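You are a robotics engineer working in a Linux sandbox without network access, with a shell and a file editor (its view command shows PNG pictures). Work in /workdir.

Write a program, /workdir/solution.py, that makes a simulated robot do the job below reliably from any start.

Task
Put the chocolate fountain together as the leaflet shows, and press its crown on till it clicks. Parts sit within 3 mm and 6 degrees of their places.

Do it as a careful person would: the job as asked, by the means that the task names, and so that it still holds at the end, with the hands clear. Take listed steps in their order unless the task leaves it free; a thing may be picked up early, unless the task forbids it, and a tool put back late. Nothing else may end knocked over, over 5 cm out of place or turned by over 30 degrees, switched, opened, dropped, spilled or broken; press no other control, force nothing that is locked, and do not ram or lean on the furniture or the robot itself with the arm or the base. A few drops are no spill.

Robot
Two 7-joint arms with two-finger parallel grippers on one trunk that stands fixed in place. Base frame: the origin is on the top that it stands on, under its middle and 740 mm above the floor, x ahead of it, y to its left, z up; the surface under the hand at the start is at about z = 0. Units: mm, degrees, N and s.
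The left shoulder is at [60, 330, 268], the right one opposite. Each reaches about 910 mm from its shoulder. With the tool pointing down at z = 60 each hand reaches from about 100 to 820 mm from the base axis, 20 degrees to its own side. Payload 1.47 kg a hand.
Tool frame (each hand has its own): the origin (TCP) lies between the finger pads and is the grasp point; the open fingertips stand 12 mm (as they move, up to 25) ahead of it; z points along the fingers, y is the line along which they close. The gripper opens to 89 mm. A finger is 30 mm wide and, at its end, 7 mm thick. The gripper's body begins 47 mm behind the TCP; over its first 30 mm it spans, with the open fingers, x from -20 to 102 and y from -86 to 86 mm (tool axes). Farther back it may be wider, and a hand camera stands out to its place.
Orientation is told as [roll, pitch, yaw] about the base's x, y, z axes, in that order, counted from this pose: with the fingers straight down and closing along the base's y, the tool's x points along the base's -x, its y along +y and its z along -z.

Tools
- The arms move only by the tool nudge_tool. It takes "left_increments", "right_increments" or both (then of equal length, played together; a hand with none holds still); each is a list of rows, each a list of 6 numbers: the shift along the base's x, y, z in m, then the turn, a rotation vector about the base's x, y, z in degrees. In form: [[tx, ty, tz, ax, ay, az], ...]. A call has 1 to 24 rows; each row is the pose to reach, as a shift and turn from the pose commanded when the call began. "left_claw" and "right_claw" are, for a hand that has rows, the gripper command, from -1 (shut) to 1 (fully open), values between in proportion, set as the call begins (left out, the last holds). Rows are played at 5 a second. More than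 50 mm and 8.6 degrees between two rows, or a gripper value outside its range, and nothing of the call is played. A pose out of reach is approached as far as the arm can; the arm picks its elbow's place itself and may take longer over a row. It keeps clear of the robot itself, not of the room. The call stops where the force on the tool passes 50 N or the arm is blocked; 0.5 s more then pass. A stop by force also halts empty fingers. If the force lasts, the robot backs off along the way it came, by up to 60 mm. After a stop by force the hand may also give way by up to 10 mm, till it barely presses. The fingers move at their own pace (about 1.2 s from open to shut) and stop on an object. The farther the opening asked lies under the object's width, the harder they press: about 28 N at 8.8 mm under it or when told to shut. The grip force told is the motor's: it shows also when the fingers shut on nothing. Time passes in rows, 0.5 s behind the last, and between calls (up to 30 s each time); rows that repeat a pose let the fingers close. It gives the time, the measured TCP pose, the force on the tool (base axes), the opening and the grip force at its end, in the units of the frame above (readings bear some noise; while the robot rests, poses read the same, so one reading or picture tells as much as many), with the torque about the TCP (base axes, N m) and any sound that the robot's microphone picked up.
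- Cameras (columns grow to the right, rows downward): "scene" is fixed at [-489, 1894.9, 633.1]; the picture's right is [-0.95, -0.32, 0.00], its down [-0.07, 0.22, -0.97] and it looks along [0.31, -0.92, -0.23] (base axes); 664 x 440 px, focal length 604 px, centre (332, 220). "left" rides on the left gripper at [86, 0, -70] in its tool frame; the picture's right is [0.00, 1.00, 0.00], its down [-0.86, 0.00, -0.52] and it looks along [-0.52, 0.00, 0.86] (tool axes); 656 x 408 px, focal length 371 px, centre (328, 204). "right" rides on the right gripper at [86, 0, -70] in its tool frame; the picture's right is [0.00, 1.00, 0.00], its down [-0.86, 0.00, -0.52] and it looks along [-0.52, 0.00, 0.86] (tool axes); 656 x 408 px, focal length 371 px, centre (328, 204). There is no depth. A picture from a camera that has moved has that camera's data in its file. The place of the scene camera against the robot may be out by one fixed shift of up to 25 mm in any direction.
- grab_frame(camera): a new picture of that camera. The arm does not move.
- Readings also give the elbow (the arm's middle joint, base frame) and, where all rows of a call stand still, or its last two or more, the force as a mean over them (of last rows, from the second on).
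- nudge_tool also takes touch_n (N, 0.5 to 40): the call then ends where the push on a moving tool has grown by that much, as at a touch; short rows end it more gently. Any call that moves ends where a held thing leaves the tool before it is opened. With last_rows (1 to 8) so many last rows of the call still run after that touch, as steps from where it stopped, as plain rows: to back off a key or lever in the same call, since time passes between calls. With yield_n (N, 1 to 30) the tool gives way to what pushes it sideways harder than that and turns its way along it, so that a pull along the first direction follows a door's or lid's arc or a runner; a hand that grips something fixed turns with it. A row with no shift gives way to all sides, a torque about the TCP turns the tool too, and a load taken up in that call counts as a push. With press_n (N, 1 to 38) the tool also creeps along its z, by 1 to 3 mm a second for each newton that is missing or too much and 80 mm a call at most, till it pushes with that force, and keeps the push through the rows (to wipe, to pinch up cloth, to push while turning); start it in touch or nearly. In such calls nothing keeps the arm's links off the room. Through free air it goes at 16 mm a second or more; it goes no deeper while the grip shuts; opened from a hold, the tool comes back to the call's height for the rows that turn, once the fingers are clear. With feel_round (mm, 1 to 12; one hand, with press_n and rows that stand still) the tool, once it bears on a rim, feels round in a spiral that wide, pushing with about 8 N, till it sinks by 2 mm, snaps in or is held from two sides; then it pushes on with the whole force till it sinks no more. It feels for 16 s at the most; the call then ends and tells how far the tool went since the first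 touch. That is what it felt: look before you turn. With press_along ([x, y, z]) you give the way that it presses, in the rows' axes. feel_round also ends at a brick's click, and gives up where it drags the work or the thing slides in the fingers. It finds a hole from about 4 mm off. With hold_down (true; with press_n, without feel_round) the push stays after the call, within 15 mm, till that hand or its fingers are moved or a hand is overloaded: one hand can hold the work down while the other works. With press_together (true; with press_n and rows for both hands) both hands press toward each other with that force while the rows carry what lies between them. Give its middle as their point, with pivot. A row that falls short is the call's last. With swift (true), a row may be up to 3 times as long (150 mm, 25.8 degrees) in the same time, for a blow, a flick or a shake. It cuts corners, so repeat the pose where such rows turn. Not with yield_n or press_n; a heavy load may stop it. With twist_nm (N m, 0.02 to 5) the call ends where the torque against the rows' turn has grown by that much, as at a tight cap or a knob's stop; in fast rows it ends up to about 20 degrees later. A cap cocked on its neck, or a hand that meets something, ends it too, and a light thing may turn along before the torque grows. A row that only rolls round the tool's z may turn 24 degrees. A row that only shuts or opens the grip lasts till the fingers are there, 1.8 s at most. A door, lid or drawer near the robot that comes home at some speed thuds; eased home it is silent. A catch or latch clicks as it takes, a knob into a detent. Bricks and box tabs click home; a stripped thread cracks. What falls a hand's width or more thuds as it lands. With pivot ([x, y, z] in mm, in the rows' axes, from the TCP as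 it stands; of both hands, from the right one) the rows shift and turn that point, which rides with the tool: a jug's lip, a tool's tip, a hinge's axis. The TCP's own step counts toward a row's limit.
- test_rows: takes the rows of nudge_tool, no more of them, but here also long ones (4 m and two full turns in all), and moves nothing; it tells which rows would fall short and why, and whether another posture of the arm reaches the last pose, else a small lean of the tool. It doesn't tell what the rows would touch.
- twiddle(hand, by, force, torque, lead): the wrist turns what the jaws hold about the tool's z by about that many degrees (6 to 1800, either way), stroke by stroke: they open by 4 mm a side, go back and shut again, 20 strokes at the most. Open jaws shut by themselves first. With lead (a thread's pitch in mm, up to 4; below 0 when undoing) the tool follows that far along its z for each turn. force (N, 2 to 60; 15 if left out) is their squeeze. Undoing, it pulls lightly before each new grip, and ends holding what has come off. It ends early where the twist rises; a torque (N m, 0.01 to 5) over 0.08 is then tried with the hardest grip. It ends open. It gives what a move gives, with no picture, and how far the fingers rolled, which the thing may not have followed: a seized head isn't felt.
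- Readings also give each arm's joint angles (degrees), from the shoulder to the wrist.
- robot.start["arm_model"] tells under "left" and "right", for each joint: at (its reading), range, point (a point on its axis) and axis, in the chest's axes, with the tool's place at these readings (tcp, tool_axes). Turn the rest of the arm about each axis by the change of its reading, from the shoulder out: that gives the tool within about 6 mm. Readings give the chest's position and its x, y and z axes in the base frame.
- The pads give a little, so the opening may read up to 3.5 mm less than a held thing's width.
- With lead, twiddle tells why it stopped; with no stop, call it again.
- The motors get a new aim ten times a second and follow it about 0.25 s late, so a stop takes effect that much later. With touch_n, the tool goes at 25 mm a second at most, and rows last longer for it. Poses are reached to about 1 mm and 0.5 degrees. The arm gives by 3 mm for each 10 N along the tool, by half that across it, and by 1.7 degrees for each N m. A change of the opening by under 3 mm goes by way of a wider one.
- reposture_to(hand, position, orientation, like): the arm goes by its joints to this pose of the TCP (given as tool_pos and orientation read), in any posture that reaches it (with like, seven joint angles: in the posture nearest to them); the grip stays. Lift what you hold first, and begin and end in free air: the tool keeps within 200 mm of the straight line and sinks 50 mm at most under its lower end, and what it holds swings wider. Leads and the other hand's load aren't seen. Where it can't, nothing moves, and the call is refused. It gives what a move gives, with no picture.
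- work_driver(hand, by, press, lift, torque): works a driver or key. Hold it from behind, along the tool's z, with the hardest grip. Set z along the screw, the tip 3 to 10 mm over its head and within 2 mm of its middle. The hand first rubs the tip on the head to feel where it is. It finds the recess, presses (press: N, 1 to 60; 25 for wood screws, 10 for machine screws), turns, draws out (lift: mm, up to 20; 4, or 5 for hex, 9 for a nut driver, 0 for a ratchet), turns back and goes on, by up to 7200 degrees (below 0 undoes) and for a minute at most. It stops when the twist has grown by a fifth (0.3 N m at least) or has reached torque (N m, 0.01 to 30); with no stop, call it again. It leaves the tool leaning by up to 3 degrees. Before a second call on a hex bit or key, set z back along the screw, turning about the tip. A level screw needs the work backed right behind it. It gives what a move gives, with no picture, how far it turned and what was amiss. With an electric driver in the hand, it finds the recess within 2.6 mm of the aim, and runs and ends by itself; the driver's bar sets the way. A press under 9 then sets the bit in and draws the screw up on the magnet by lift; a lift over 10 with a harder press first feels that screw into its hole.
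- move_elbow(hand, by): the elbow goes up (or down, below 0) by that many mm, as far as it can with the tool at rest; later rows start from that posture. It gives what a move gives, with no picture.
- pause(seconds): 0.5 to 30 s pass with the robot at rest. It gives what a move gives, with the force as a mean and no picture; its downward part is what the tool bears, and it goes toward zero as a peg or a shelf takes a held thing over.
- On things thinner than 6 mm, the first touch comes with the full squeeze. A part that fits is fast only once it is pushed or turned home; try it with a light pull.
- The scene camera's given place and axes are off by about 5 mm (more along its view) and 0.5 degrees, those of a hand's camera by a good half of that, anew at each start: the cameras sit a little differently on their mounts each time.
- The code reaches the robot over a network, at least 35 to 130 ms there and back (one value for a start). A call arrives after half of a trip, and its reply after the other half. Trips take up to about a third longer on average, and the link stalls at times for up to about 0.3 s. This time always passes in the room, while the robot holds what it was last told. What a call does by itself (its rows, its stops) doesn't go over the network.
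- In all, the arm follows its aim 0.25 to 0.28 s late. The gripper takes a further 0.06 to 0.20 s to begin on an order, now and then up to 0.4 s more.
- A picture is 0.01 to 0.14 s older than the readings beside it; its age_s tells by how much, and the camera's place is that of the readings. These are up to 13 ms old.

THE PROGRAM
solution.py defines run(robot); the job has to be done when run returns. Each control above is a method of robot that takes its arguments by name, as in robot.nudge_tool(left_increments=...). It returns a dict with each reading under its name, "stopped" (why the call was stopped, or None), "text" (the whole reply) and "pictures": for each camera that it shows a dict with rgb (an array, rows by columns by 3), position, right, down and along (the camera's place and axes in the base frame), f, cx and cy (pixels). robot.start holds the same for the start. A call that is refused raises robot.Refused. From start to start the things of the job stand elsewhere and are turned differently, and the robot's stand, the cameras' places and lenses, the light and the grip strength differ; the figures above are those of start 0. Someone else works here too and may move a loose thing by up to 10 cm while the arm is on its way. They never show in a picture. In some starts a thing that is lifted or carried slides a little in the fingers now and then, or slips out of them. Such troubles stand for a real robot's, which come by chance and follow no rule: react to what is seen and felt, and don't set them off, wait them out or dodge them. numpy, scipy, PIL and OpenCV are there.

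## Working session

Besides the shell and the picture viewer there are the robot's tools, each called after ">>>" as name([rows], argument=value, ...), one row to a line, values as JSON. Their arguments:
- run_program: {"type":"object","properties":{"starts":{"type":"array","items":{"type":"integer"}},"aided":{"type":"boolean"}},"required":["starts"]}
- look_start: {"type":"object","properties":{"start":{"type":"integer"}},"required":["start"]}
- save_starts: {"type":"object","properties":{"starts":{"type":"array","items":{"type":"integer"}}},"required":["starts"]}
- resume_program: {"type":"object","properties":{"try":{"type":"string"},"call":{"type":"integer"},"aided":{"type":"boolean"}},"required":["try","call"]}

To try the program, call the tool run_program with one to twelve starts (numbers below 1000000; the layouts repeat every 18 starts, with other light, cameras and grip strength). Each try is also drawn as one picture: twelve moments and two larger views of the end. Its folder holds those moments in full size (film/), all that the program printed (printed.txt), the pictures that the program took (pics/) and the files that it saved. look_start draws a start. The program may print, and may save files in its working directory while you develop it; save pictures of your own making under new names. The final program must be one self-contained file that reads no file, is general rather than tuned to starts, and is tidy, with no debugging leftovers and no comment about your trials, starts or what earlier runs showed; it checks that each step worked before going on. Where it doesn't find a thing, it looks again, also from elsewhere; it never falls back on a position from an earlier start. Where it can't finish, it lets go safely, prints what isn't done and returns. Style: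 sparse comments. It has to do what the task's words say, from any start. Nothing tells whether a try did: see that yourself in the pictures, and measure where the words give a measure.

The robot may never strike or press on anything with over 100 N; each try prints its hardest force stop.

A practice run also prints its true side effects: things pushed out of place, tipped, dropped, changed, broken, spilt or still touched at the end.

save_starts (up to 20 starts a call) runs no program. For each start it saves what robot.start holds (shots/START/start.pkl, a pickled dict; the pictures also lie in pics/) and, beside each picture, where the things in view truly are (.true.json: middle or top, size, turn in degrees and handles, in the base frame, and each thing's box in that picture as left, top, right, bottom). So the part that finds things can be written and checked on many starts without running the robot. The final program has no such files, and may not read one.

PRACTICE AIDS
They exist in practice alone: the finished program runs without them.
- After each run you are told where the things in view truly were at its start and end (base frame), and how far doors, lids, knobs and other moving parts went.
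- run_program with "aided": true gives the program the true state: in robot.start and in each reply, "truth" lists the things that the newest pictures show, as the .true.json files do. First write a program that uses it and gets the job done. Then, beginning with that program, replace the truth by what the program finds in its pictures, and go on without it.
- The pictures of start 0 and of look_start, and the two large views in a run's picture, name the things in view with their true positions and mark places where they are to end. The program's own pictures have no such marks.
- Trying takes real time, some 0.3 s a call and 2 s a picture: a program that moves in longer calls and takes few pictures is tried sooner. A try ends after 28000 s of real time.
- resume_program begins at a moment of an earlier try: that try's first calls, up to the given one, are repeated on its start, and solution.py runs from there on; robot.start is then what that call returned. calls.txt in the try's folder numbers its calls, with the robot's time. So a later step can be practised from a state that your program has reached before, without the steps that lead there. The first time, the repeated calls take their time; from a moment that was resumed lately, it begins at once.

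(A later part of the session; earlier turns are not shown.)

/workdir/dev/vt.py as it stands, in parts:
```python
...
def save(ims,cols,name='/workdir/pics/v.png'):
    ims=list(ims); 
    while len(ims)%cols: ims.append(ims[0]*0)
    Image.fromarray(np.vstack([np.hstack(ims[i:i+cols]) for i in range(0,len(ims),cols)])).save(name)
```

>>> run_program(starts=[200,201,202,203,204,205,206,207,208,209])

```text
start 200: the program ran to its end; ended at 402 s after 244 calls; force stops 0; side effects: none; picture: runs/026_start200/film.png
truly, at the start (base frame, mm): fountain base middle [237.0, 11.0, 45.0], turned 8.0 degrees; fountain basin middle [354.0, 283.0, 23.0], turned 100.0 degrees; auger middle [237.0, 182.0, 81.0], turned 100.0 degrees; fountain column middle [178.0, 408.0, 73.0], turned 45.0 degrees; large tier middle [403.0, -220.0, 23.0], turned 90.0 degrees; medium tier middle [277.0, -317.0, 23.0], turned 90.0 degrees; small tier middle [265.0, -195.0, 23.0], turned 90.0 degrees; fountain crown middle [379.0, -345.0, 18.0], turned 49.0 degrees; tier tray middle [345.0, -265.0, 6.0], turned -90.0 degrees; orange t-shirt middle [618.0, -403.0, 36.0]; fountain leaflet middle [611.0, 40.0, 133.0], turned -88.0 degrees; basin tray middle [316.0, 271.0, 12.0], turned -80.0 degrees
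truly, at the end (base frame, mm): fountain base middle [237.0, 11.0, 45.0], turned 8.0 degrees; fountain basin middle [238.0, 10.0, 75.0], turned 44.0 degrees; auger middle [238.0, 11.0, 147.0], turned 100.0 degrees; fountain column middle [238.0, 10.0, 133.0], turned 14.0 degrees; large tier middle [238.0, 9.0, 109.0], turned 108.0 degrees; medium tier middle [238.0, 10.0, 141.0], turned -180.0 degrees; small tier middle [238.0, 10.0, 171.0], turned 164.0 degrees; fountain crown middle [238.0, 10.0, 210.0], turned 79.0 degrees; tier tray middle [345.0, -265.0, 6.0], turned -90.0 degrees
Trying again: the basin slipped out of the fingers.
Trying again: the small tier has moved.
The fountain is assembled and its crown has clicked.

start 201: the program ran to its end; ended at 352 s after 206 calls; force stops 0; side effects: none; picture: runs/026_start201/film.png
truly, at the start (base frame, mm): fountain base middle [340.0, 16.0, 45.0], turned 21.0 degrees; fountain basin middle [375.0, 272.0, 23.0], turned -85.0 degrees; auger middle [253.0, 210.0, 81.0], turned 90.0 degrees; fountain column middle [127.0, 458.0, 73.0], turned 141.0 degrees; large tier middle [403.0, -220.0, 23.0], turned 90.0 degrees; medium tier middle [277.0, -317.0, 23.0], turned 90.0 degrees; small tier middle [265.0, -195.0, 23.0], turned 90.0 degrees; fountain crown middle [336.0, -461.0, 14.0], turned -164.0 degrees; tier tray middle [345.0, -265.0, 6.0], turned -90.0 degrees; fountain leaflet middle [603.0, -55.0, 133.0], turned -89.0 degrees; basin tray middle [345.0, 285.0, 12.0], turned -90.0 degrees; orange t-shirt middle [618.0, -403.0, 36.0]
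truly, at the end (base frame, mm): fountain base middle [340.0, 16.0, 45.0], turned 21.0 degrees; fountain basin middle [340.0, 16.0, 75.0], turned -100.0 degrees; auger middle [340.0, 16.0, 147.0], turned 23.0 degrees; fountain column middle [340.0, 16.0, 133.0], turned 96.0 degrees; large tier middle [340.0, 16.0, 109.0], turned 120.0 degrees; medium tier middle [340.0, 15.0, 141.0], turned 180.0 degrees; small tier middle [340.0, 15.0, 171.0], turned 150.0 degrees; fountain crown middle [340.0, 16.0, 210.0], turned -104.0 degrees; basin tray middle [345.0, 285.0, 12.0], turned -90.0 degrees; green t-shirt middle [611.0, 417.0, 32.0]; tier tray middle [345.0, -265.0, 6.0], turned -90.0 degrees; fountain leaflet middle [603.0, -55.0, 133.0], turned -89.0 degrees
The fountain is assembled and its crown has clicked.

start 202: the program ran to its end; ended at 340 s after 212 calls; force stops 0; side effects: none; picture: runs/026_start202/film.png
truly, at the start (base frame, mm): fountain base middle [250.0, -50.0, 45.0], turned -36.0 degrees; fountain basin middle [358.0, 292.0, 23.0], turned -71.0 degrees; auger middle [253.0, 160.0, 81.0], turned 90.0 degrees; fountain column middle [116.0, 233.0, 73.0], turned 68.0 degrees; large tier middle [418.0, -272.0, 23.0], turned -87.0 degrees; medium tier middle [277.0, -367.0, 23.0], turned 90.0 degrees; small tier middle [45.0, -124.0, 19.0], turned -133.0 degrees; fountain crown middle [276.0, -213.0, 18.0], turned -16.0 degrees; fountain leaflet middle [609.0, -10.0, 133.0], turned -94.0 degrees; tier tray middle [345.0, -315.0, 6.0], turned -90.0 degrees; basin tray middle [345.0, 235.0, 12.0], turned -90.0 degrees; orange t-shirt middle [618.0, -453.0, 36.0]
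truly, at the end (base frame, mm): fountain base middle [250.0, -50.0, 45.0], turned -36.0 degrees; fountain basin middle [250.0, -51.0, 75.0], turned -101.0 degrees; auger middle [250.0, -50.0, 147.0], turned 55.0 degrees; fountain column middle [249.0, -51.0, 133.0], turned 158.0 degrees; large tier middle [250.0, -51.0, 109.0], turned -102.0 degrees; medium tier middle [250.0, -50.0, 141.0], turned 150.0 degrees; small tier middle [249.0, -50.0, 171.0], turned -87.0 degrees; fountain crown middle [249.0, -51.0, 210.0], turned 73.0 degrees; basin tray middle [345.0, 235.0, 12.0], turned -90.0 degrees; green t-shirt middle [611.0, 367.0, 32.0]; tier tray middle [346.0, -315.0, 6.0], turned -90.0 degrees
The fountain is assembled and its crown has clicked.

start 203: the program ran to its end; ended at 444 s after 254 calls; force stops 0; side effects: none; picture: runs/026_start203/film.png
truly, at the start (base frame, mm): fountain base middle [264.0, -106.0, 45.0], turned 61.0 degrees; fountain basin middle [364.0, 181.0, 23.0], turned 88.0 degrees; auger middle [230.0, 104.0, 81.0], turned 88.0 degrees; fountain column middle [216.0, 193.0, 77.0], turned 161.0 degrees; large tier middle [403.0, -320.0, 23.0], turned 90.0 degrees; medium tier middle [277.0, -417.0, 23.0], turned 90.0 degrees; small tier middle [265.0, -295.0, 23.0], turned 90.0 degrees; fountain crown middle [345.0, -572.0, 14.0], turned 164.0 degrees; tier tray middle [345.0, -365.0, 6.0], turned -90.0 degrees; orange t-shirt middle [618.0, -503.0, 36.0]; fountain leaflet middle [609.0, -89.0, 133.0], turned -87.0 degrees; basin tray middle [324.0, 177.0, 12.0], turned -92.0 degrees
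truly, at the end (base frame, mm): fountain base middle [264.0, -106.0, 45.0], turned 61.0 degrees; fountain basin middle [263.0, -107.0, 75.0], turned 89.0 degrees; auger middle [263.0, -107.0, 147.0], turned -28.0 degrees; fountain column middle [262.0, -107.0, 133.0], turned 71.0 degrees; large tier middle [263.0, -107.0, 109.0], turned 92.0 degrees; medium tier middle [262.0, -107.0, 141.0], turned 150.0 degrees; small tier middle [262.0, -107.0, 171.0], turned 150.0 degrees; fountain crown middle [262.0, -107.0, 210.0], turned 178.0 degrees; tier tray middle [345.0, -365.0, 6.0], turned -90.0 degrees; orange t-shirt middle [618.0, -503.0, 36.0]; fountain leaflet middle [609.0, -89.0, 133.0], turned -87.0 degrees
Trying again: the left hand fell short.
Trying again: the large tier slipped out of the fingers.
Trying again: the large tier has moved.
The fountain is assembled and its crown has clicked.

start 204: the program ran to its end; ended at 390 s after 222 calls; force stops 0; side effects: none; picture: runs/026_start204/film.png
truly, at the start (base frame, mm): fountain base middle [359.0, -32.0, 45.0], turned 28.0 degrees; fountain basin middle [369.0, 200.0, 23.0], turned -85.0 degrees; auger middle [231.0, 153.0, 81.0], turned 93.0 degrees; fountain column middle [206.0, 301.0, 77.0], turned 70.0 degrees; large tier middle [403.0, -270.0, 23.0], turned 90.0 degrees; medium tier middle [277.0, -367.0, 23.0], turned 90.0 degrees; small tier middle [136.0, -112.0, 19.0], turned -95.0 degrees; fountain crown middle [425.0, -393.0, 18.0], turned 90.0 degrees; tier tray middle [345.0, -315.0, 6.0], turned -90.0 degrees; fountain leaflet middle [600.0, -18.0, 133.0], turned -89.0 degrees; orange t-shirt middle [618.0, -453.0, 36.0]; basin tray middle [320.0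, 232.0, 12.0], turned -87.0 degrees
truly, at the end (base frame, mm): fountain base middle [359.0, -32.0, 45.0], turned 28.0 degrees; fountain basin middle [359.0, -31.0, 75.0], turned -104.0 degrees; auger middle [359.0, -32.0, 147.0], turned 120.0 degrees; fountain column middle [360.0, -32.0, 133.0], turned 85.0 degrees; large tier middle [360.0, -31.0, 109.0], turned 120.0 degrees; medium tier middle [360.0, -32.0, 141.0], turned -179.0 degrees; small tier middle [360.0, -32.0, 171.0], turned -65.0 degrees; fountain crown middle [360.0, -32.0, 210.0], turned 120.0 degrees; basin tray middle [319.0, 232.0, 12.0], turned -87.0 degrees; tier tray middle [345.0, -315.0, 6.0], turned -90.0 degrees; fountain leaflet middle [600.0, -18.0, 133.0], turned -89.0 degrees
The fountain is assembled and its crown has clicked.

start 205: the program ran to its end; ended at 408 s after 224 calls; force stops 0; side effects: none; picture: runs/026_start205/film.png
truly, at the start (base frame, mm): fountain base middle [145.0, -170.0, 45.0], turned 58.0 degrees; fountain basin middle [356.0, 92.0, 23.0], turned 87.0 degrees; auger middle [220.0, 18.0, 81.0], turned 87.0 degrees; fountain column middle [219.0, 117.0, 77.0], turned -79.0 degrees; large tier middle [379.0, -169.0, 19.0], turned 48.0 degrees; medium tier middle [275.0, -509.0, 23.0], turned 90.0 degrees; small tier middle [262.0, -388.0, 23.0], turned 90.0 degrees; fountain crown middle [385.0, -559.0, 18.0], turned 33.0 degrees; fountain leaflet middle [600.0, -151.0, 133.0], turned -91.0 degrees; tier tray middle [343.0, -457.0, 6.0], turned -90.0 degrees; basin tray middle [315.0, 88.0, 12.0], turned -93.0 degrees; orange t-shirt middle [618.0, -603.0, 36.0]; green t-shirt middle [612.0, 217.0, 32.0]
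truly, at the end (base frame, mm): fountain base middle [145.0, -170.0, 45.0], turned 58.0 degrees; fountain basin middle [144.0, -171.0, 75.0], turned 59.0 degrees; auger middle [145.0, -171.0, 147.0], turned 151.0 degrees; fountain column middle [144.0, -171.0, 133.0], turned -40.0 degrees; large tier middle [144.0, -170.0, 109.0], turned 74.0 degrees; medium tier middle [144.0, -172.0, 141.0], turned 166.0 degrees; small tier middle [144.0, -171.0, 171.0], turned 150.0 degrees; fountain crown middle [144.0, -171.0, 210.0], turned 36.0 degrees; fountain leaflet middle [600.0, -151.0, 133.0], turned -91.0 degrees; basin tray middle [315.0, 88.0, 12.0], turned -93.0 degrees
Trying again: the large tier has moved.
The fountain is assembled and its crown has clicked.

start 206: the program ran to its end; ended at 366 s after 212 calls; force stops 0; side effects: none; picture: runs/026_start206/film.png
truly, at the start (base frame, mm): fountain base middle [349.0, 80.0, 45.0], turned -16.0 degrees; fountain basin middle [371.0, 405.0, 23.0], turned 92.0 degrees; auger middle [241.0, 321.0, 81.0], turned 92.0 degrees; fountain column middle [311.0, 224.0, 73.0], turned 117.0 degrees; large tier middle [403.0, -120.0, 23.0], turned 90.0 degrees; medium tier middle [277.0, -217.0, 23.0], turned 90.0 degrees; small tier middle [102.0, 63.0, 19.0], turned -93.0 degrees; fountain crown middle [63.0, -143.0, 14.0], turned -64.0 degrees; green t-shirt middle [611.0, 517.0, 32.0]; basin tray middle [331.0, 399.0, 12.0], turned -88.0 degrees; tier tray middle [345.0, -165.0, 6.0], turned -90.0 degrees; fountain leaflet middle [613.0, 99.0, 133.0], turned -91.0 degrees; orange t-shirt middle [618.0, -303.0, 36.0]
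truly, at the end (base frame, mm): fountain base middle [349.0, 80.0, 45.0], turned -16.0 degrees; fountain basin middle [349.0, 80.0, 75.0], turned 2.0 degrees; auger middle [349.0, 79.0, 147.0], turned -16.0 degrees; fountain column middle [349.0, 80.0, 133.0], turned 113.0 degrees; large tier middle [349.0, 81.0, 109.0], turned 120.0 degrees; medium tier middle [350.0, 81.0, 141.0], turned -180.0 degrees; small tier middle [350.0, 80.0, 171.0], turned -153.0 degrees; fountain crown middle [349.0, 80.0, 210.0], turned 10.0 degrees; tier tray middle [345.0, -165.0, 6.0], turned -90.0 degrees; fountain leaflet middle [613.0, 99.0, 133.0], turned -91.0 degrees
truly, parts that move: second window sash turns from 0 (shut) to 80 (open) degrees: 0 at the start, 0 to 0 on the way, 0 at the end
The fountain is assembled and its crown has clicked.

start 207: the program ran to its end; ended at 384 s after 214 calls; force stops 0; side effects: none; picture: runs/026_start207/film.png
truly, at the start (base frame, mm): fountain base middle [193.0, 138.0, 45.0], turned 170.0 degrees; fountain basin middle [365.0, 465.0, 23.0], turned -172.0 degrees; auger middle [235.0, 318.0, 81.0], turned 96.0 degrees; fountain column middle [422.0, 205.0, 73.0], turned 59.0 degrees; large tier middle [377.0, 60.0, 19.0], turned -159.0 degrees; medium tier middle [277.0, -217.0, 23.0], turned 90.0 degrees; small tier middle [366.0, -343.0, 19.0], turned 45.0 degrees; fountain crown middle [164.0, -29.0, 14.0], turned -91.0 degrees; tier tray middle [345.0, -165.0, 6.0], turned -90.0 degrees; fountain leaflet middle [610.0, 160.0, 133.0], turned -87.0 degrees; basin tray middle [318.0, 403.0, 12.0], turned -84.0 degrees; orange t-shirt middle [618.0, -303.0, 36.0]; green t-shirt middle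 [612.0, 517.0, 32.0]
truly, at the end (base frame, mm): fountain base middle [193.0, 138.0, 45.0], turned 170.0 degrees; fountain basin middle [193.0, 138.0, 75.0], turned 69.0 degrees; auger middle [193.0, 138.0, 147.0], turned 172.0 degrees; fountain column middle [193.0, 139.0, 133.0], turned 58.0 degrees; large tier middle [193.0, 139.0, 109.0], turned -129.0 degrees; medium tier middle [193.0, 138.0, 141.0], turned 179.0 degrees; small tier middle [193.0, 139.0, 171.0], turned 120.0 degrees; fountain crown middle [193.0, 139.0, 210.0], turned -90.0 degrees; basin tray middle [318.0, 403.0, 12.0], turned -84.0 degrees; fountain leaflet middle [610.0, 160.0, 133.0], turned -87.0 degrees; green t-shirt middle [612.0, 517.0, 32.0]
The fountain is assembled and its crown has clicked.

start 208: the program ran to its end; ended at 387 s after 231 calls; force stops 0; side effects: none; picture: runs/026_start208/film.png
truly, at the start (base frame, mm): fountain base middle [258.0, 43.0, 45.0], turned -79.0 degrees; fountain basin middle [356.0, 349.0, 23.0], turned 88.0 degrees; auger middle [221.0, 275.0, 81.0], turned 88.0 degrees; fountain column middle [265.0, 172.0, 73.0], turned -89.0 degrees; large tier middle [366.0, -166.0, 23.0], turned 90.0 degrees; medium tier middle [224.0, -264.0, 23.0], turned 66.0 degrees; small tier middle [218.0, -128.0, 23.0], turned -166.0 degrees; fountain crown middle [475.0, -414.0, 14.0], turned 44.0 degrees; tier tray middle [308.0, -211.0, 6.0], turned -90.0 degrees; basin tray middle [316.0, 346.0, 12.0], turned -92.0 degrees; fountain leaflet middle [597.0, 38.0, 133.0], turned -86.0 degrees; orange t-shirt middle [618.0, -353.0, 36.0]; green t-shirt middle [611.0, 467.0, 32.0]
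truly, at the end (base frame, mm): fountain base middle [258.0, 43.0, 45.0], turned -79.0 degrees; fountain basin middle [257.0, 42.0, 75.0], turned 88.0 degrees; auger middle [258.0, 42.0, 147.0], turned 103.0 degrees; fountain column middle [257.0, 42.0, 133.0], turned -134.0 degrees; large tier middle [257.0, 42.0, 109.0], turned 120.0 degrees; medium tier middle [257.0, 42.0, 141.0], turned 142.0 degrees; small tier middle [257.0, 42.0, 171.0], turned -165.0 degrees; fountain crown middle [257.0, 42.0, 210.0], turned 60.0 degrees; basin tray middle [316.0, 346.0, 12.0], turned -92.0 degrees; green t-shirt middle [611.0, 467.0, 32.0]; tier tray middle [307.0, -211.0, 6.0], turned -90.0 degrees
The fountain is assembled and its crown has clicked.

start 209: the program ran to its end; ended at 355 s after 214 calls; force stops 0; side effects: none; picture: runs/026_start209/film.png
truly, at the start (base frame, mm): fountain base middle [170.0, -5.0, 45.0], turned 139.0 degrees; fountain basin middle [321.0, 276.0, 23.0], turned 95.0 degrees; auger middle [196.0, 186.0, 81.0], turned 95.0 degrees; fountain column middle [204.0, 447.0, 73.0], turned 7.0 degrees; large tier middle [353.0, -220.0, 23.0], turned 90.0 degrees; medium tier middle [227.0, -317.0, 23.0], turned 90.0 degrees; small tier middle [215.0, -195.0, 23.0], turned 90.0 degrees; fountain crown middle [92.0, -189.0, 14.0], turned -75.0 degrees; fountain leaflet middle [560.0, 27.0, 133.0], turned -90.0 degrees; tier tray middle [295.0, -265.0, 6.0], turned -90.0 degrees; orange t-shirt middle [568.0, -403.0, 36.0]; basin tray middle [282.0, 268.0, 12.0], turned -85.0 degrees
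truly, at the end (base frame, mm): fountain base middle [170.0, -5.0, 45.0], turned 139.0 degrees; fountain basin middle [171.0, -6.0, 75.0], turned -25.0 degrees; auger middle [170.0, -5.0, 147.0], turned 50.0 degrees; fountain column middle [170.0, -6.0, 133.0], turned -37.0 degrees; large tier middle [170.0, -5.0, 109.0], turned 105.0 degrees; medium tier middle [170.0, -5.0, 141.0], turned -165.0 degrees; small tier middle [170.0, -5.0, 171.0], turned 136.0 degrees; fountain crown middle [170.0, -6.0, 210.0], turned -105.0 degrees; tier tray middle [295.0, -265.0, 6.0], turned -90.0 degrees; orange t-shirt middle [568.0, -403.0, 36.0]; fountain leaflet middle [560.0, 27.0, 133.0], turned -90.0 degrees; basin tray middle [282.0, 268.0, 12.0], turned -85.0 degrees
The fountain is assembled and its crown has clicked.
```

```bash
cd /workdir; cmp solution.py dev/final_candidate1.py && echo same; python - <<'E'
from PIL import Image,ImageDraw
ims=[]
for s in range(200,210):
    im=Image.open(f'runs/026_start{s}/film.png').convert('RGB').crop((0,600,640,1000)).resize((480,300))
    ImageDraw.Draw(im).text((22,4),str(s),fill=(255,255,0)); ims.append(im)
W=Image.new('RGB',(480*3,300*4))
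for i,im in enumerate(ims): W.paste(im,(480*(i%3),300*(i//3)))
W.save('pics/v.png')
E
ls runs/026_start203; ls runs/026_start203/film | head -20
```

```text
same
calls.txt
film
film.png
pics
printed.txt
solution.py
00_0s.png
01_30s.png
02_63s.png
03_82s.png
04_108s.png
05_134s.png
06_171s.png
07_203s.png
08_257s.png
09_302s.png
10_379s.png
11_444s.png
```

View /workdir/pics/v.png

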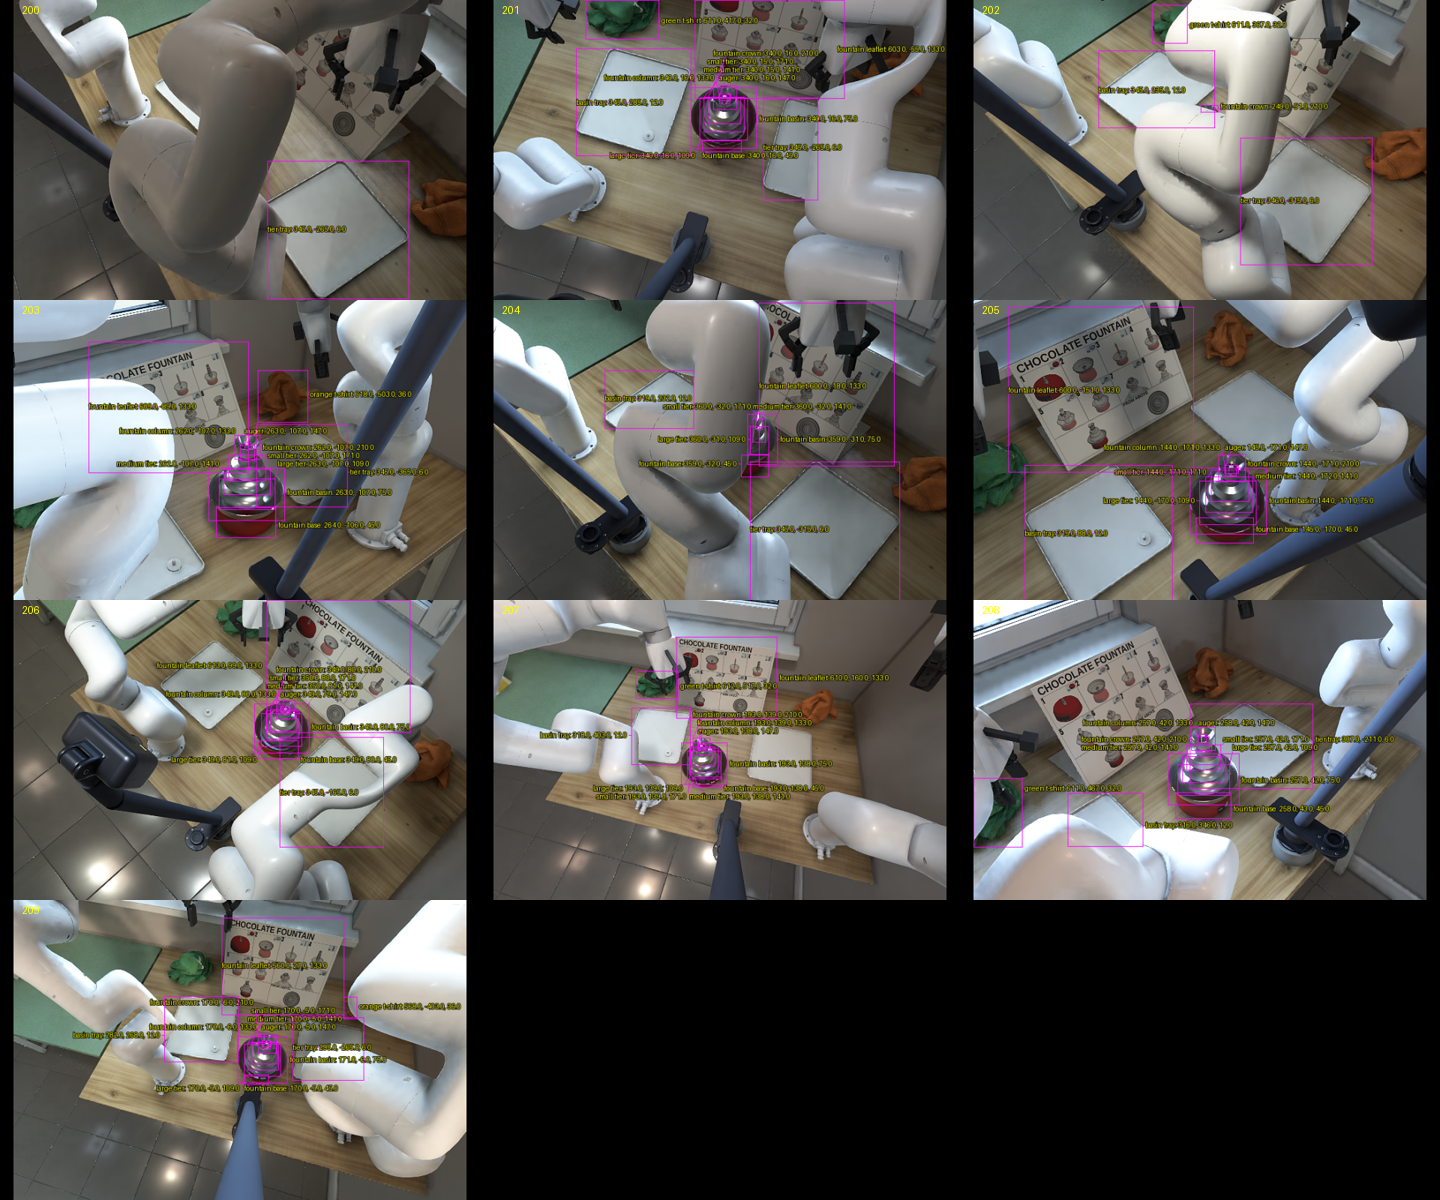

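```bash
cd /workdir && cmp solution.py dev/final_candidate1.py && wc -l solution.py && ls && ls dev && cat dev/sum.py | head -60
```

```text
1767 solution.py
build.sh
dev
pics
runs
shots
solution.py
start0
tab.py
bak1
cal6.pkl
cal6b.pkl
crop.py
d1.py
d2.py
d3.py
e1.py
e2.py
e3.py
e4.py
fake.py
final_candidate1.py
fk.sh
g1.py
gv.py
k1.py
k2.py
k3.py
lib0.py
m1.py
m2.py
m3.py
m4.py
mont.py
mounts.pkl
mounts2.pkl
mv.py
off.py
old_p5_job.txt
p1_kin.py
p2_plan.py
p3a_vis.py
p3b_find.py
p4_cell.py
p5_find.py
p6_job.py
sub.py
sum.py
t1.py
t10.py
t11.py
t12.py
t13.py
t14.py
t15.py
t16.py
t17.py
t18.py
t19.py
t2.py
t20.py
t21.py
t3.py
t4.py
t5.py
t6.py
t7.py
t8.py
t9.py
true_mounts.pkl
u1.py
u2.py
u3.py
u4.py
vt.py
w1.py
w2.py
w3.py
w4.py
w5.py
w6.py
w7.py
x_aid.py
x_bot.py
x_drop.py
x_exp.py
x_log.py
x_res.py
import sys,re,glob
for d in sys.argv[1:]:
    L=open(d+'/log.txt').read().split('\n'); out=[]
    for l in L:
        s=l.strip()
        if re.match(r'(~|=|nud|rep|mount|AID|\(|\[\d+\] )',s):
            m=re.match(r'\[(\d+)\] (add|aim|hunt|confirm|set_down|examine|inspect|lying)\((.*?)[,)\[]',s)
            if m: out.append({'add':f'\n  {m[1]}s {m[3]}:','aim':'a','confirm':'c','hunt':f'hunt({m[3]})'}.get(m[2],m[2]))
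            if 'TOUCH' in s: out.append('t')
            if 'heard' in s: out.append('['+s[s.index('heard'):][:40]+']')
            m=re.search(r'stopped[^|]*',s)
            if m and 'TOUCH' not in m[0] and 'torque grew' not in m[0]: out.append('['+m[0][:150]+']')
        elif s and 'is assembled' not in s: out.append('<<'+s[:170]+'>>')
    print(d,' '.join(out))
```

>>> run_program(starts=[210,211,212,213,214,215,216,217])

```text
start 210: the program ran to its end; ended at 362 s after 208 calls; force stops 0; side effects: none; picture: runs/027_start210/film.png
truly, at the start (base frame, mm): fountain base middle [178.0, 132.0, 45.0], turned 70.0 degrees; fountain basin middle [317.0, 360.0, 23.0], turned -89.0 degrees; auger middle [196.0, 298.0, 81.0], turned 93.0 degrees; fountain column middle [173.0, 394.0, 77.0], turned -59.0 degrees; large tier middle [353.0, -120.0, 23.0], turned 90.0 degrees; medium tier middle [227.0, -217.0, 23.0], turned 90.0 degrees; small tier middle [215.0, -95.0, 23.0], turned 90.0 degrees; fountain crown middle [333.0, 97.0, 14.0], turned 2.0 degrees; fountain leaflet middle [561.0, 103.0, 133.0], turned -92.0 degrees; green t-shirt middle [562.0, 517.0, 32.0]; basin tray middle [285.0, 377.0, 12.0], turned -87.0 degrees; tier tray middle [295.0, -165.0, 6.0], turned -90.0 degrees; orange t-shirt middle [568.0, -303.0, 36.0]
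truly, at the end (base frame, mm): fountain base middle [178.0, 132.0, 45.0], turned 70.0 degrees; fountain basin middle [178.0, 132.0, 75.0], turned -149.0 degrees; auger middle [178.0, 132.0, 147.0], turned 72.0 degrees; fountain column middle [178.0, 133.0, 133.0], turned -104.0 degrees; large tier middle [178.0, 133.0, 109.0], turned 165.0 degrees; medium tier middle [179.0, 133.0, 141.0], turned -165.0 degrees; small tier middle [178.0, 133.0, 171.0], turned 49.0 degrees; fountain crown middle [178.0, 133.0, 210.0], turned -43.0 degrees; fountain leaflet middle [561.0, 103.0, 133.0], turned -92.0 degrees; tier tray middle [295.0, -165.0, 6.0], turned -90.0 degrees; orange t-shirt middle [568.0, -303.0, 36.0]
The fountain is assembled and its crown has clicked.

start 211: the program ran to its end; ended at 393 s after 242 calls; force stops 0; side effects: none; picture: runs/027_start211/film.png
truly, at the start (base frame, mm): fountain base middle [145.0, 22.0, 45.0], turned 4.0 degrees; fountain basin middle [385.0, 290.0, 23.0], turned 90.0 degrees; auger middle [253.0, 210.0, 81.0], turned 90.0 degrees; fountain column middle [165.0, 288.0, 73.0], turned -1.0 degrees; large tier middle [403.0, -220.0, 23.0], turned 90.0 degrees; medium tier middle [316.0, 37.0, 19.0], turned -175.0 degrees; small tier middle [101.0, -203.0, 19.0], turned -81.0 degrees; fountain crown middle [451.0, -348.0, 18.0], turned 57.0 degrees; orange t-shirt middle [618.0, -403.0, 36.0]; fountain leaflet middle [611.0, 6.0, 133.0], turned -92.0 degrees; basin tray middle [345.0, 285.0, 12.0], turned -90.0 degrees; tier tray middle [345.0, -265.0, 6.0], turned -90.0 degrees
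truly, at the end (base frame, mm): fountain base middle [145.0, 22.0, 45.0], turned 4.0 degrees; fountain basin middle [145.0, 21.0, 75.0], turned -15.0 degrees; auger middle [145.0, 22.0, 147.0], turned 6.0 degrees; fountain column middle [144.0, 21.0, 133.0], turned 15.0 degrees; large tier middle [144.0, 22.0, 109.0], turned 15.0 degrees; medium tier middle [144.0, 22.0, 141.0], turned 169.0 degrees; small tier middle [144.0, 21.0, 171.0], turned -125.0 degrees; fountain crown middle [144.0, 21.0, 210.0], turned 57.0 degrees; tier tray middle [345.0, -265.0, 6.0], turned -90.0 degrees; basin tray middle [345.0, 285.0, 12.0], turned -90.0 degrees
The fountain is assembled and its crown has clicked.

start 212: the program ran to its end; ended at 408 s after 247 calls; force stops 0; side effects: none; picture: runs/027_start212/film.png
truly, at the start (base frame, mm): fountain base middle [346.0, -26.0, 45.0], turned -113.0 degrees; fountain basin middle [385.0, 240.0, 23.0], turned 90.0 degrees; auger middle [253.0, 160.0, 81.0], turned 90.0 degrees; fountain column middle [164.0, 247.0, 73.0], turned -178.0 degrees; large tier middle [403.0, -270.0, 23.0], turned 90.0 degrees; medium tier middle [277.0, -367.0, 23.0], turned 90.0 degrees; small tier middle [139.0, -65.0, 19.0], turned 41.0 degrees; fountain crown middle [455.0, -485.0, 14.0], turned -96.0 degrees; tier tray middle [345.0, -315.0, 6.0], turned -90.0 degrees; fountain leaflet middle [599.0, 18.0, 133.0], turned -89.0 degrees; basin tray middle [345.0, 235.0, 12.0], turned -90.0 degrees; orange t-shirt middle [618.0, -453.0, 36.0]
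truly, at the end (base frame, mm): fountain base middle [346.0, -26.0, 45.0], turned -113.0 degrees; fountain basin middle [346.0, -26.0, 75.0], turned -30.0 degrees; auger middle [345.0, -26.0, 147.0], turned 66.0 degrees; fountain column middle [346.0, -25.0, 133.0], turned 123.0 degrees; large tier middle [345.0, -25.0, 109.0], turned 126.0 degrees; medium tier middle [345.0, -25.0, 141.0], turned 166.0 degrees; small tier middle [346.0, -25.0, 171.0], turned 86.0 degrees; fountain crown middle [346.0, -25.0, 210.0], turned -49.0 degrees; tier tray middle [345.0, -315.0, 6.0], turned -90.0 degrees; basin tray middle [345.0, 235.0, 12.0], turned -90.0 degrees; green t-shirt middle [611.0, 367.0, 32.0]; orange t-shirt middle [618.0, -453.0, 36.0]; fountain leaflet middle [599.0, 18.0, 133.0], turned -89.0 degrees
Trying again: the basin slipped out of the fingers.
Trying again: the medium tier has moved.
The fountain is assembled and its crown has clicked.

start 213: the program ran to its end; ended at 392 s after 230 calls; force stops 0; side effects: none; picture: runs/027_start213/film.png
truly, at the start (base frame, mm): fountain base middle [403.0, 120.0, 45.0], turned 173.0 degrees; fountain basin middle [350.0, 402.0, 23.0], turned 87.0 degrees; auger middle [215.0, 329.0, 81.0], turned 87.0 degrees; fountain column middle [200.0, 403.0, 77.0], turned 173.0 degrees; large tier middle [403.0, -120.0, 23.0], turned 90.0 degrees; medium tier middle [277.0, -217.0, 23.0], turned 90.0 degrees; small tier middle [128.0, 37.0, 19.0], turned 95.0 degrees; fountain crown middle [95.0, -165.0, 14.0], turned -119.0 degrees; fountain leaflet middle [615.0, 101.0, 133.0], turned -90.0 degrees; basin tray middle [310.0, 399.0, 12.0], turned -93.0 degrees; tier tray middle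 [345.0, -165.0, 6.0], turned -90.0 degrees; green t-shirt middle [612.0, 517.0, 32.0]; orange t-shirt middle [618.0, -303.0, 36.0]
truly, at the end (base frame, mm): fountain base middle [403.0, 120.0, 45.0], turned 173.0 degrees; fountain basin middle [404.0, 120.0, 75.0], turned 84.0 degrees; auger middle [403.0, 120.0, 147.0], turned 89.0 degrees; fountain column middle [404.0, 121.0, 133.0], turned -158.0 degrees; large tier middle [404.0, 121.0, 109.0], turned 135.0 degrees; medium tier middle [403.0, 121.0, 141.0], turned 175.0 degrees; small tier middle [404.0, 121.0, 171.0], turned 20.0 degrees; fountain crown middle [404.0, 121.0, 210.0], turned -75.0 degrees; fountain leaflet middle [615.0, 101.0, 133.0], turned -90.0 degrees
Trying again: the medium tier slipped out of the fingers.
The fountain is assembled and its crown has clicked.

start 214: the program ran to its end; ended at 360 s after 212 calls; force stops 0; side effects: none; picture: runs/027_start214/film.png
truly, at the start (base frame, mm): fountain base middle [265.0, 37.0, 45.0], turned 98.0 degrees; fountain basin middle [355.0, 289.0, 23.0], turned 95.0 degrees; auger middle [231.0, 197.0, 81.0], turned 95.0 degrees; fountain column middle [402.0, -15.0, 73.0], turned 71.0 degrees; large tier middle [403.0, -220.0, 23.0], turned 90.0 degrees; medium tier middle [277.0, -317.0, 23.0], turned 90.0 degrees; small tier middle [265.0, -195.0, 23.0], turned 90.0 degrees; fountain crown middle [427.0, -425.0, 14.0], turned 177.0 degrees; tier tray middle [345.0, -265.0, 6.0], turned -90.0 degrees; fountain leaflet middle [595.0, 10.0, 133.0], turned -90.0 degrees; basin tray middle [316.0, 280.0, 12.0], turned -85.0 degrees; orange t-shirt middle [618.0, -403.0, 36.0]
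truly, at the end (base frame, mm): fountain base middle [265.0, 37.0, 45.0], turned 98.0 degrees; fountain basin middle [265.0, 38.0, 75.0], turned 91.0 degrees; auger middle [265.0, 38.0, 147.0], turned 99.0 degrees; fountain column middle [266.0, 38.0, 133.0], turned 56.0 degrees; large tier middle [266.0, 38.0, 109.0], turned 120.0 degrees; medium tier middle [265.0, 38.0, 141.0], turned -179.0 degrees; small tier middle [266.0, 38.0, 171.0], turned 151.0 degrees; fountain crown middle [266.0, 38.0, 210.0], turned -168.0 degrees; basin tray middle [316.0, 280.0, 12.0], turned -85.0 degrees; green t-shirt middle [611.0, 417.0, 32.0]; tier tray middle [345.0, -265.0, 6.0], turned -90.0 degrees
The fountain is assembled and its crown has clicked.

start 215: the program ran to its end; ended at 328 s after 205 calls; force stops 0; side effects: none; picture: runs/027_start215/film.png
truly, at the start (base frame, mm): fountain base middle [334.0, -55.0, 45.0], turned 51.0 degrees; fountain basin middle [380.0, 219.0, 23.0], turned 90.0 degrees; auger middle [249.0, 138.0, 81.0], turned 90.0 degrees; fountain column middle [290.0, 393.0, 73.0], turned 94.0 degrees; large tier middle [403.0, -270.0, 23.0], turned 90.0 degrees; medium tier middle [277.0, -367.0, 23.0], turned 90.0 degrees; small tier middle [265.0, -245.0, 23.0], turned 90.0 degrees; fountain crown middle [339.0, -472.0, 14.0], turned 86.0 degrees; tier tray middle [345.0, -315.0, 6.0], turned -90.0 degrees; fountain leaflet middle [613.0, -53.0, 133.0], turned -91.0 degrees; basin tray middle [340.0, 214.0, 12.0], turned -90.0 degrees; orange t-shirt middle [618.0, -453.0, 36.0]
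truly, at the end (base frame, mm): fountain base middle [334.0, -55.0, 45.0], turned 51.0 degrees; fountain basin middle [334.0, -55.0, 75.0], turned 60.0 degrees; auger middle [334.0, -55.0, 147.0], turned 143.0 degrees; fountain column middle [334.0, -55.0, 133.0], turned -26.0 degrees; large tier middle [334.0, -55.0, 109.0], turned 135.0 degrees; medium tier middle [334.0, -55.0, 141.0], turned 165.0 degrees; small tier middle [334.0, -55.0, 171.0], turned 164.0 degrees; fountain crown middle [334.0, -55.0, 210.0], turned 131.0 degrees; green t-shirt middle [611.0, 367.0, 32.0]; basin tray middle [340.0, 214.0, 12.0], turned -90.0 degrees; tier tray middle [345.0, -315.0, 6.0], turned -90.0 degrees; fountain leaflet middle [613.0, -53.0, 133.0], turned -91.0 degrees
The fountain is assembled and its crown has clicked.

start 216: the program ran to its end; ended at 402 s after 243 calls; force stops 0; side effects: none; picture: runs/027_start216/film.png
truly, at the start (base frame, mm): fountain base middle [275.0, -73.0, 45.0], turned -136.0 degrees; fountain basin middle [385.0, 190.0, 23.0], turned 90.0 degrees; auger middle [253.0, 110.0, 81.0], turned 90.0 degrees; fountain column middle [168.0, 302.0, 73.0], turned -125.0 degrees; large tier middle [403.0, -320.0, 23.0], turned 90.0 degrees; medium tier middle [277.0, -417.0, 23.0], turned 90.0 degrees; small tier middle [76.0, -130.0, 19.0], turned 7.0 degrees; fountain crown middle [248.0, -533.0, 14.0], turned 54.0 degrees; fountain leaflet middle [610.0, -97.0, 133.0], turned -88.0 degrees; orange t-shirt middle [618.0, -503.0, 36.0]; basin tray middle [345.0, 185.0, 12.0], turned -90.0 degrees; tier tray middle [345.0, -365.0, 6.0], turned -90.0 degrees
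truly, at the end (base frame, mm): fountain base middle [275.0, -73.0, 45.0], turned -136.0 degrees; fountain basin middle [276.0, -72.0, 75.0], turned 60.0 degrees; auger middle [275.0, -73.0, 147.0], turned 46.0 degrees; fountain column middle [275.0, -72.0, 133.0], turned -66.0 degrees; large tier middle [275.0, -71.0, 109.0], turned 93.0 degrees; medium tier middle [275.0, -72.0, 141.0], turned 165.0 degrees; small tier middle [275.0, -72.0, 171.0], turned 37.0 degrees; fountain crown middle [275.0, -72.0, 210.0], turned 100.0 degrees; tier tray middle [345.0, -365.0, 6.0], turned -90.0 degrees; orange t-shirt middle [618.0, -503.0, 36.0]; green t-shirt middle [612.0, 317.0, 32.0]; basin tray middle [345.0, 185.0, 12.0], turned -90.0 degrees; fountain leaflet middle [610.0, -97.0, 133.0], turned -88.0 degrees
The fountain is assembled and its crown has clicked.

start 217: the program ran to its end; ended at 402 s after 249 calls; force stops 0; side effects: none; picture: runs/027_start217/film.png
truly, at the start (base frame, mm): fountain base middle [311.0, 64.0, 45.0], turned 15.0 degrees; fountain basin middle [355.0, 316.0, 23.0], turned 88.0 degrees; auger middle [221.0, 240.0, 81.0], turned 88.0 degrees; fountain column middle [232.0, 499.0, 73.0], turned -15.0 degrees; large tier middle [403.0, -170.0, 23.0], turned 90.0 degrees; medium tier middle [277.0, -267.0, 23.0], turned 90.0 degrees; small tier middle [265.0, -145.0, 23.0], turned 90.0 degrees; fountain crown middle [409.0, -405.0, 14.0], turned 65.0 degrees; fountain leaflet middle [603.0, 85.0, 133.0], turned -92.0 degrees; tier tray middle [345.0, -215.0, 6.0], turned -90.0 degrees; basin tray middle [315.0, 312.0, 12.0], turned -92.0 degrees; green t-shirt middle [611.0, 467.0, 32.0]; orange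 t-shirt middle [618.0, -353.0, 36.0]
truly, at the end (base frame, mm): fountain base middle [311.0, 64.0, 45.0], turned 15.0 degrees; fountain basin middle [311.0, 64.0, 75.0], turned 73.0 degrees; auger middle [310.0, 64.0, 147.0], turned 109.0 degrees; fountain column middle [310.0, 63.0, 133.0], turned -151.0 degrees; large tier middle [310.0, 62.0, 109.0], turned 136.0 degrees; medium tier middle [310.0, 63.0, 141.0], turned 180.0 degrees; small tier middle [311.0, 63.0, 171.0], turned 121.0 degrees; fountain crown middle [310.0, 63.0, 210.0], turned 110.0 degrees; basin tray middle [315.0, 312.0, 12.0], turned -92.0 degrees; green t-shirt middle [611.0, 467.0, 32.0]; tier tray middle [345.0, -215.0, 6.0], turned -90.0 degrees; fountain leaflet middle [603.0, 85.0, 133.0], turned -92.0 degrees
Trying again: the large tier has moved.
The fountain is assembled and its crown has clicked.
```

```bash
cd /workdir && ls runs/027_start212 runs/027_start212/film && for s in 212 213; do echo == $s; cat runs/027_start$s/printed.txt; grep -n -i -E "thud|left the tool|slip|drop" runs/027_start$s/calls.txt | cut -c1-260; done; for s in 208 209; do echo == $s; cat runs/026_start$s/printed.txt; done; head -5 runs/027_start212/calls.txt | cut -c1-300; cat dev/mont.py
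```

```text
runs/027_start212:
calls.txt
film
film.png
pics
printed.txt
solution.py

runs/027_start212/film:
00_0s.png
01_33s.png
02_62s.png
03_82s.png
04_108s.png
05_137s.png
06_162s.png
07_204s.png
08_241s.png
09_281s.png
10_350s.png
11_408s.png
== 212
Trying again: the basin slipped out of the fingers.
Trying again: the medium tier has moved.
The fountain is assembled and its crown has clicked.
== 213
Trying again: the medium tier slipped out of the fingers.
The fountain is assembled and its crown has clicked.
== 208
The fountain is assembled and its crown has clicked.
== 209
The fountain is assembled and its crown has clicked.
1 2.0 s nudge_tool
2 4.0 s nudge_tool
3 6.5 s reposture_to
4 8.6 s reposture_to
5 8.6 s grab_frame
import sys,pickle,numpy as np,cv2
# mont.py out cols scale rot files...
out,cols,sc,rot=sys.argv[1],int(sys.argv[2]),float(sys.argv[3]),int(sys.argv[4])
ims=[]
for f in sys.argv[5:]:
    im=pickle.load(open(f,'rb'))['rgb'][...,::-1] if f.endswith('pkl') else cv2.imread(f)
    if rot: im=im[::-1,::-1]
    im=cv2.resize(np.ascontiguousarray(im),None,fx=sc,fy=sc,interpolation=cv2.INTER_CUBIC if sc>1 else cv2.INTER_AREA)
    cv2.putText(im,f.split('/')[-1][:24],(4,14),0,0.5,(0,255,255),1)
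    ims.append(im)
h=max(i.shape[0] for i in ims);w=max(i.shape[1] for i in ims)
rows=(len(ims)+cols-1)//cols
M=np.zeros((rows*h,cols*w,3),np.uint8)
for k,i in enumerate(ims): M[k//cols*h:k//cols*h+i.shape[0],k%cols*w:k%cols*w+i.shape[1]]=i
cv2.imwrite(out,M)
```

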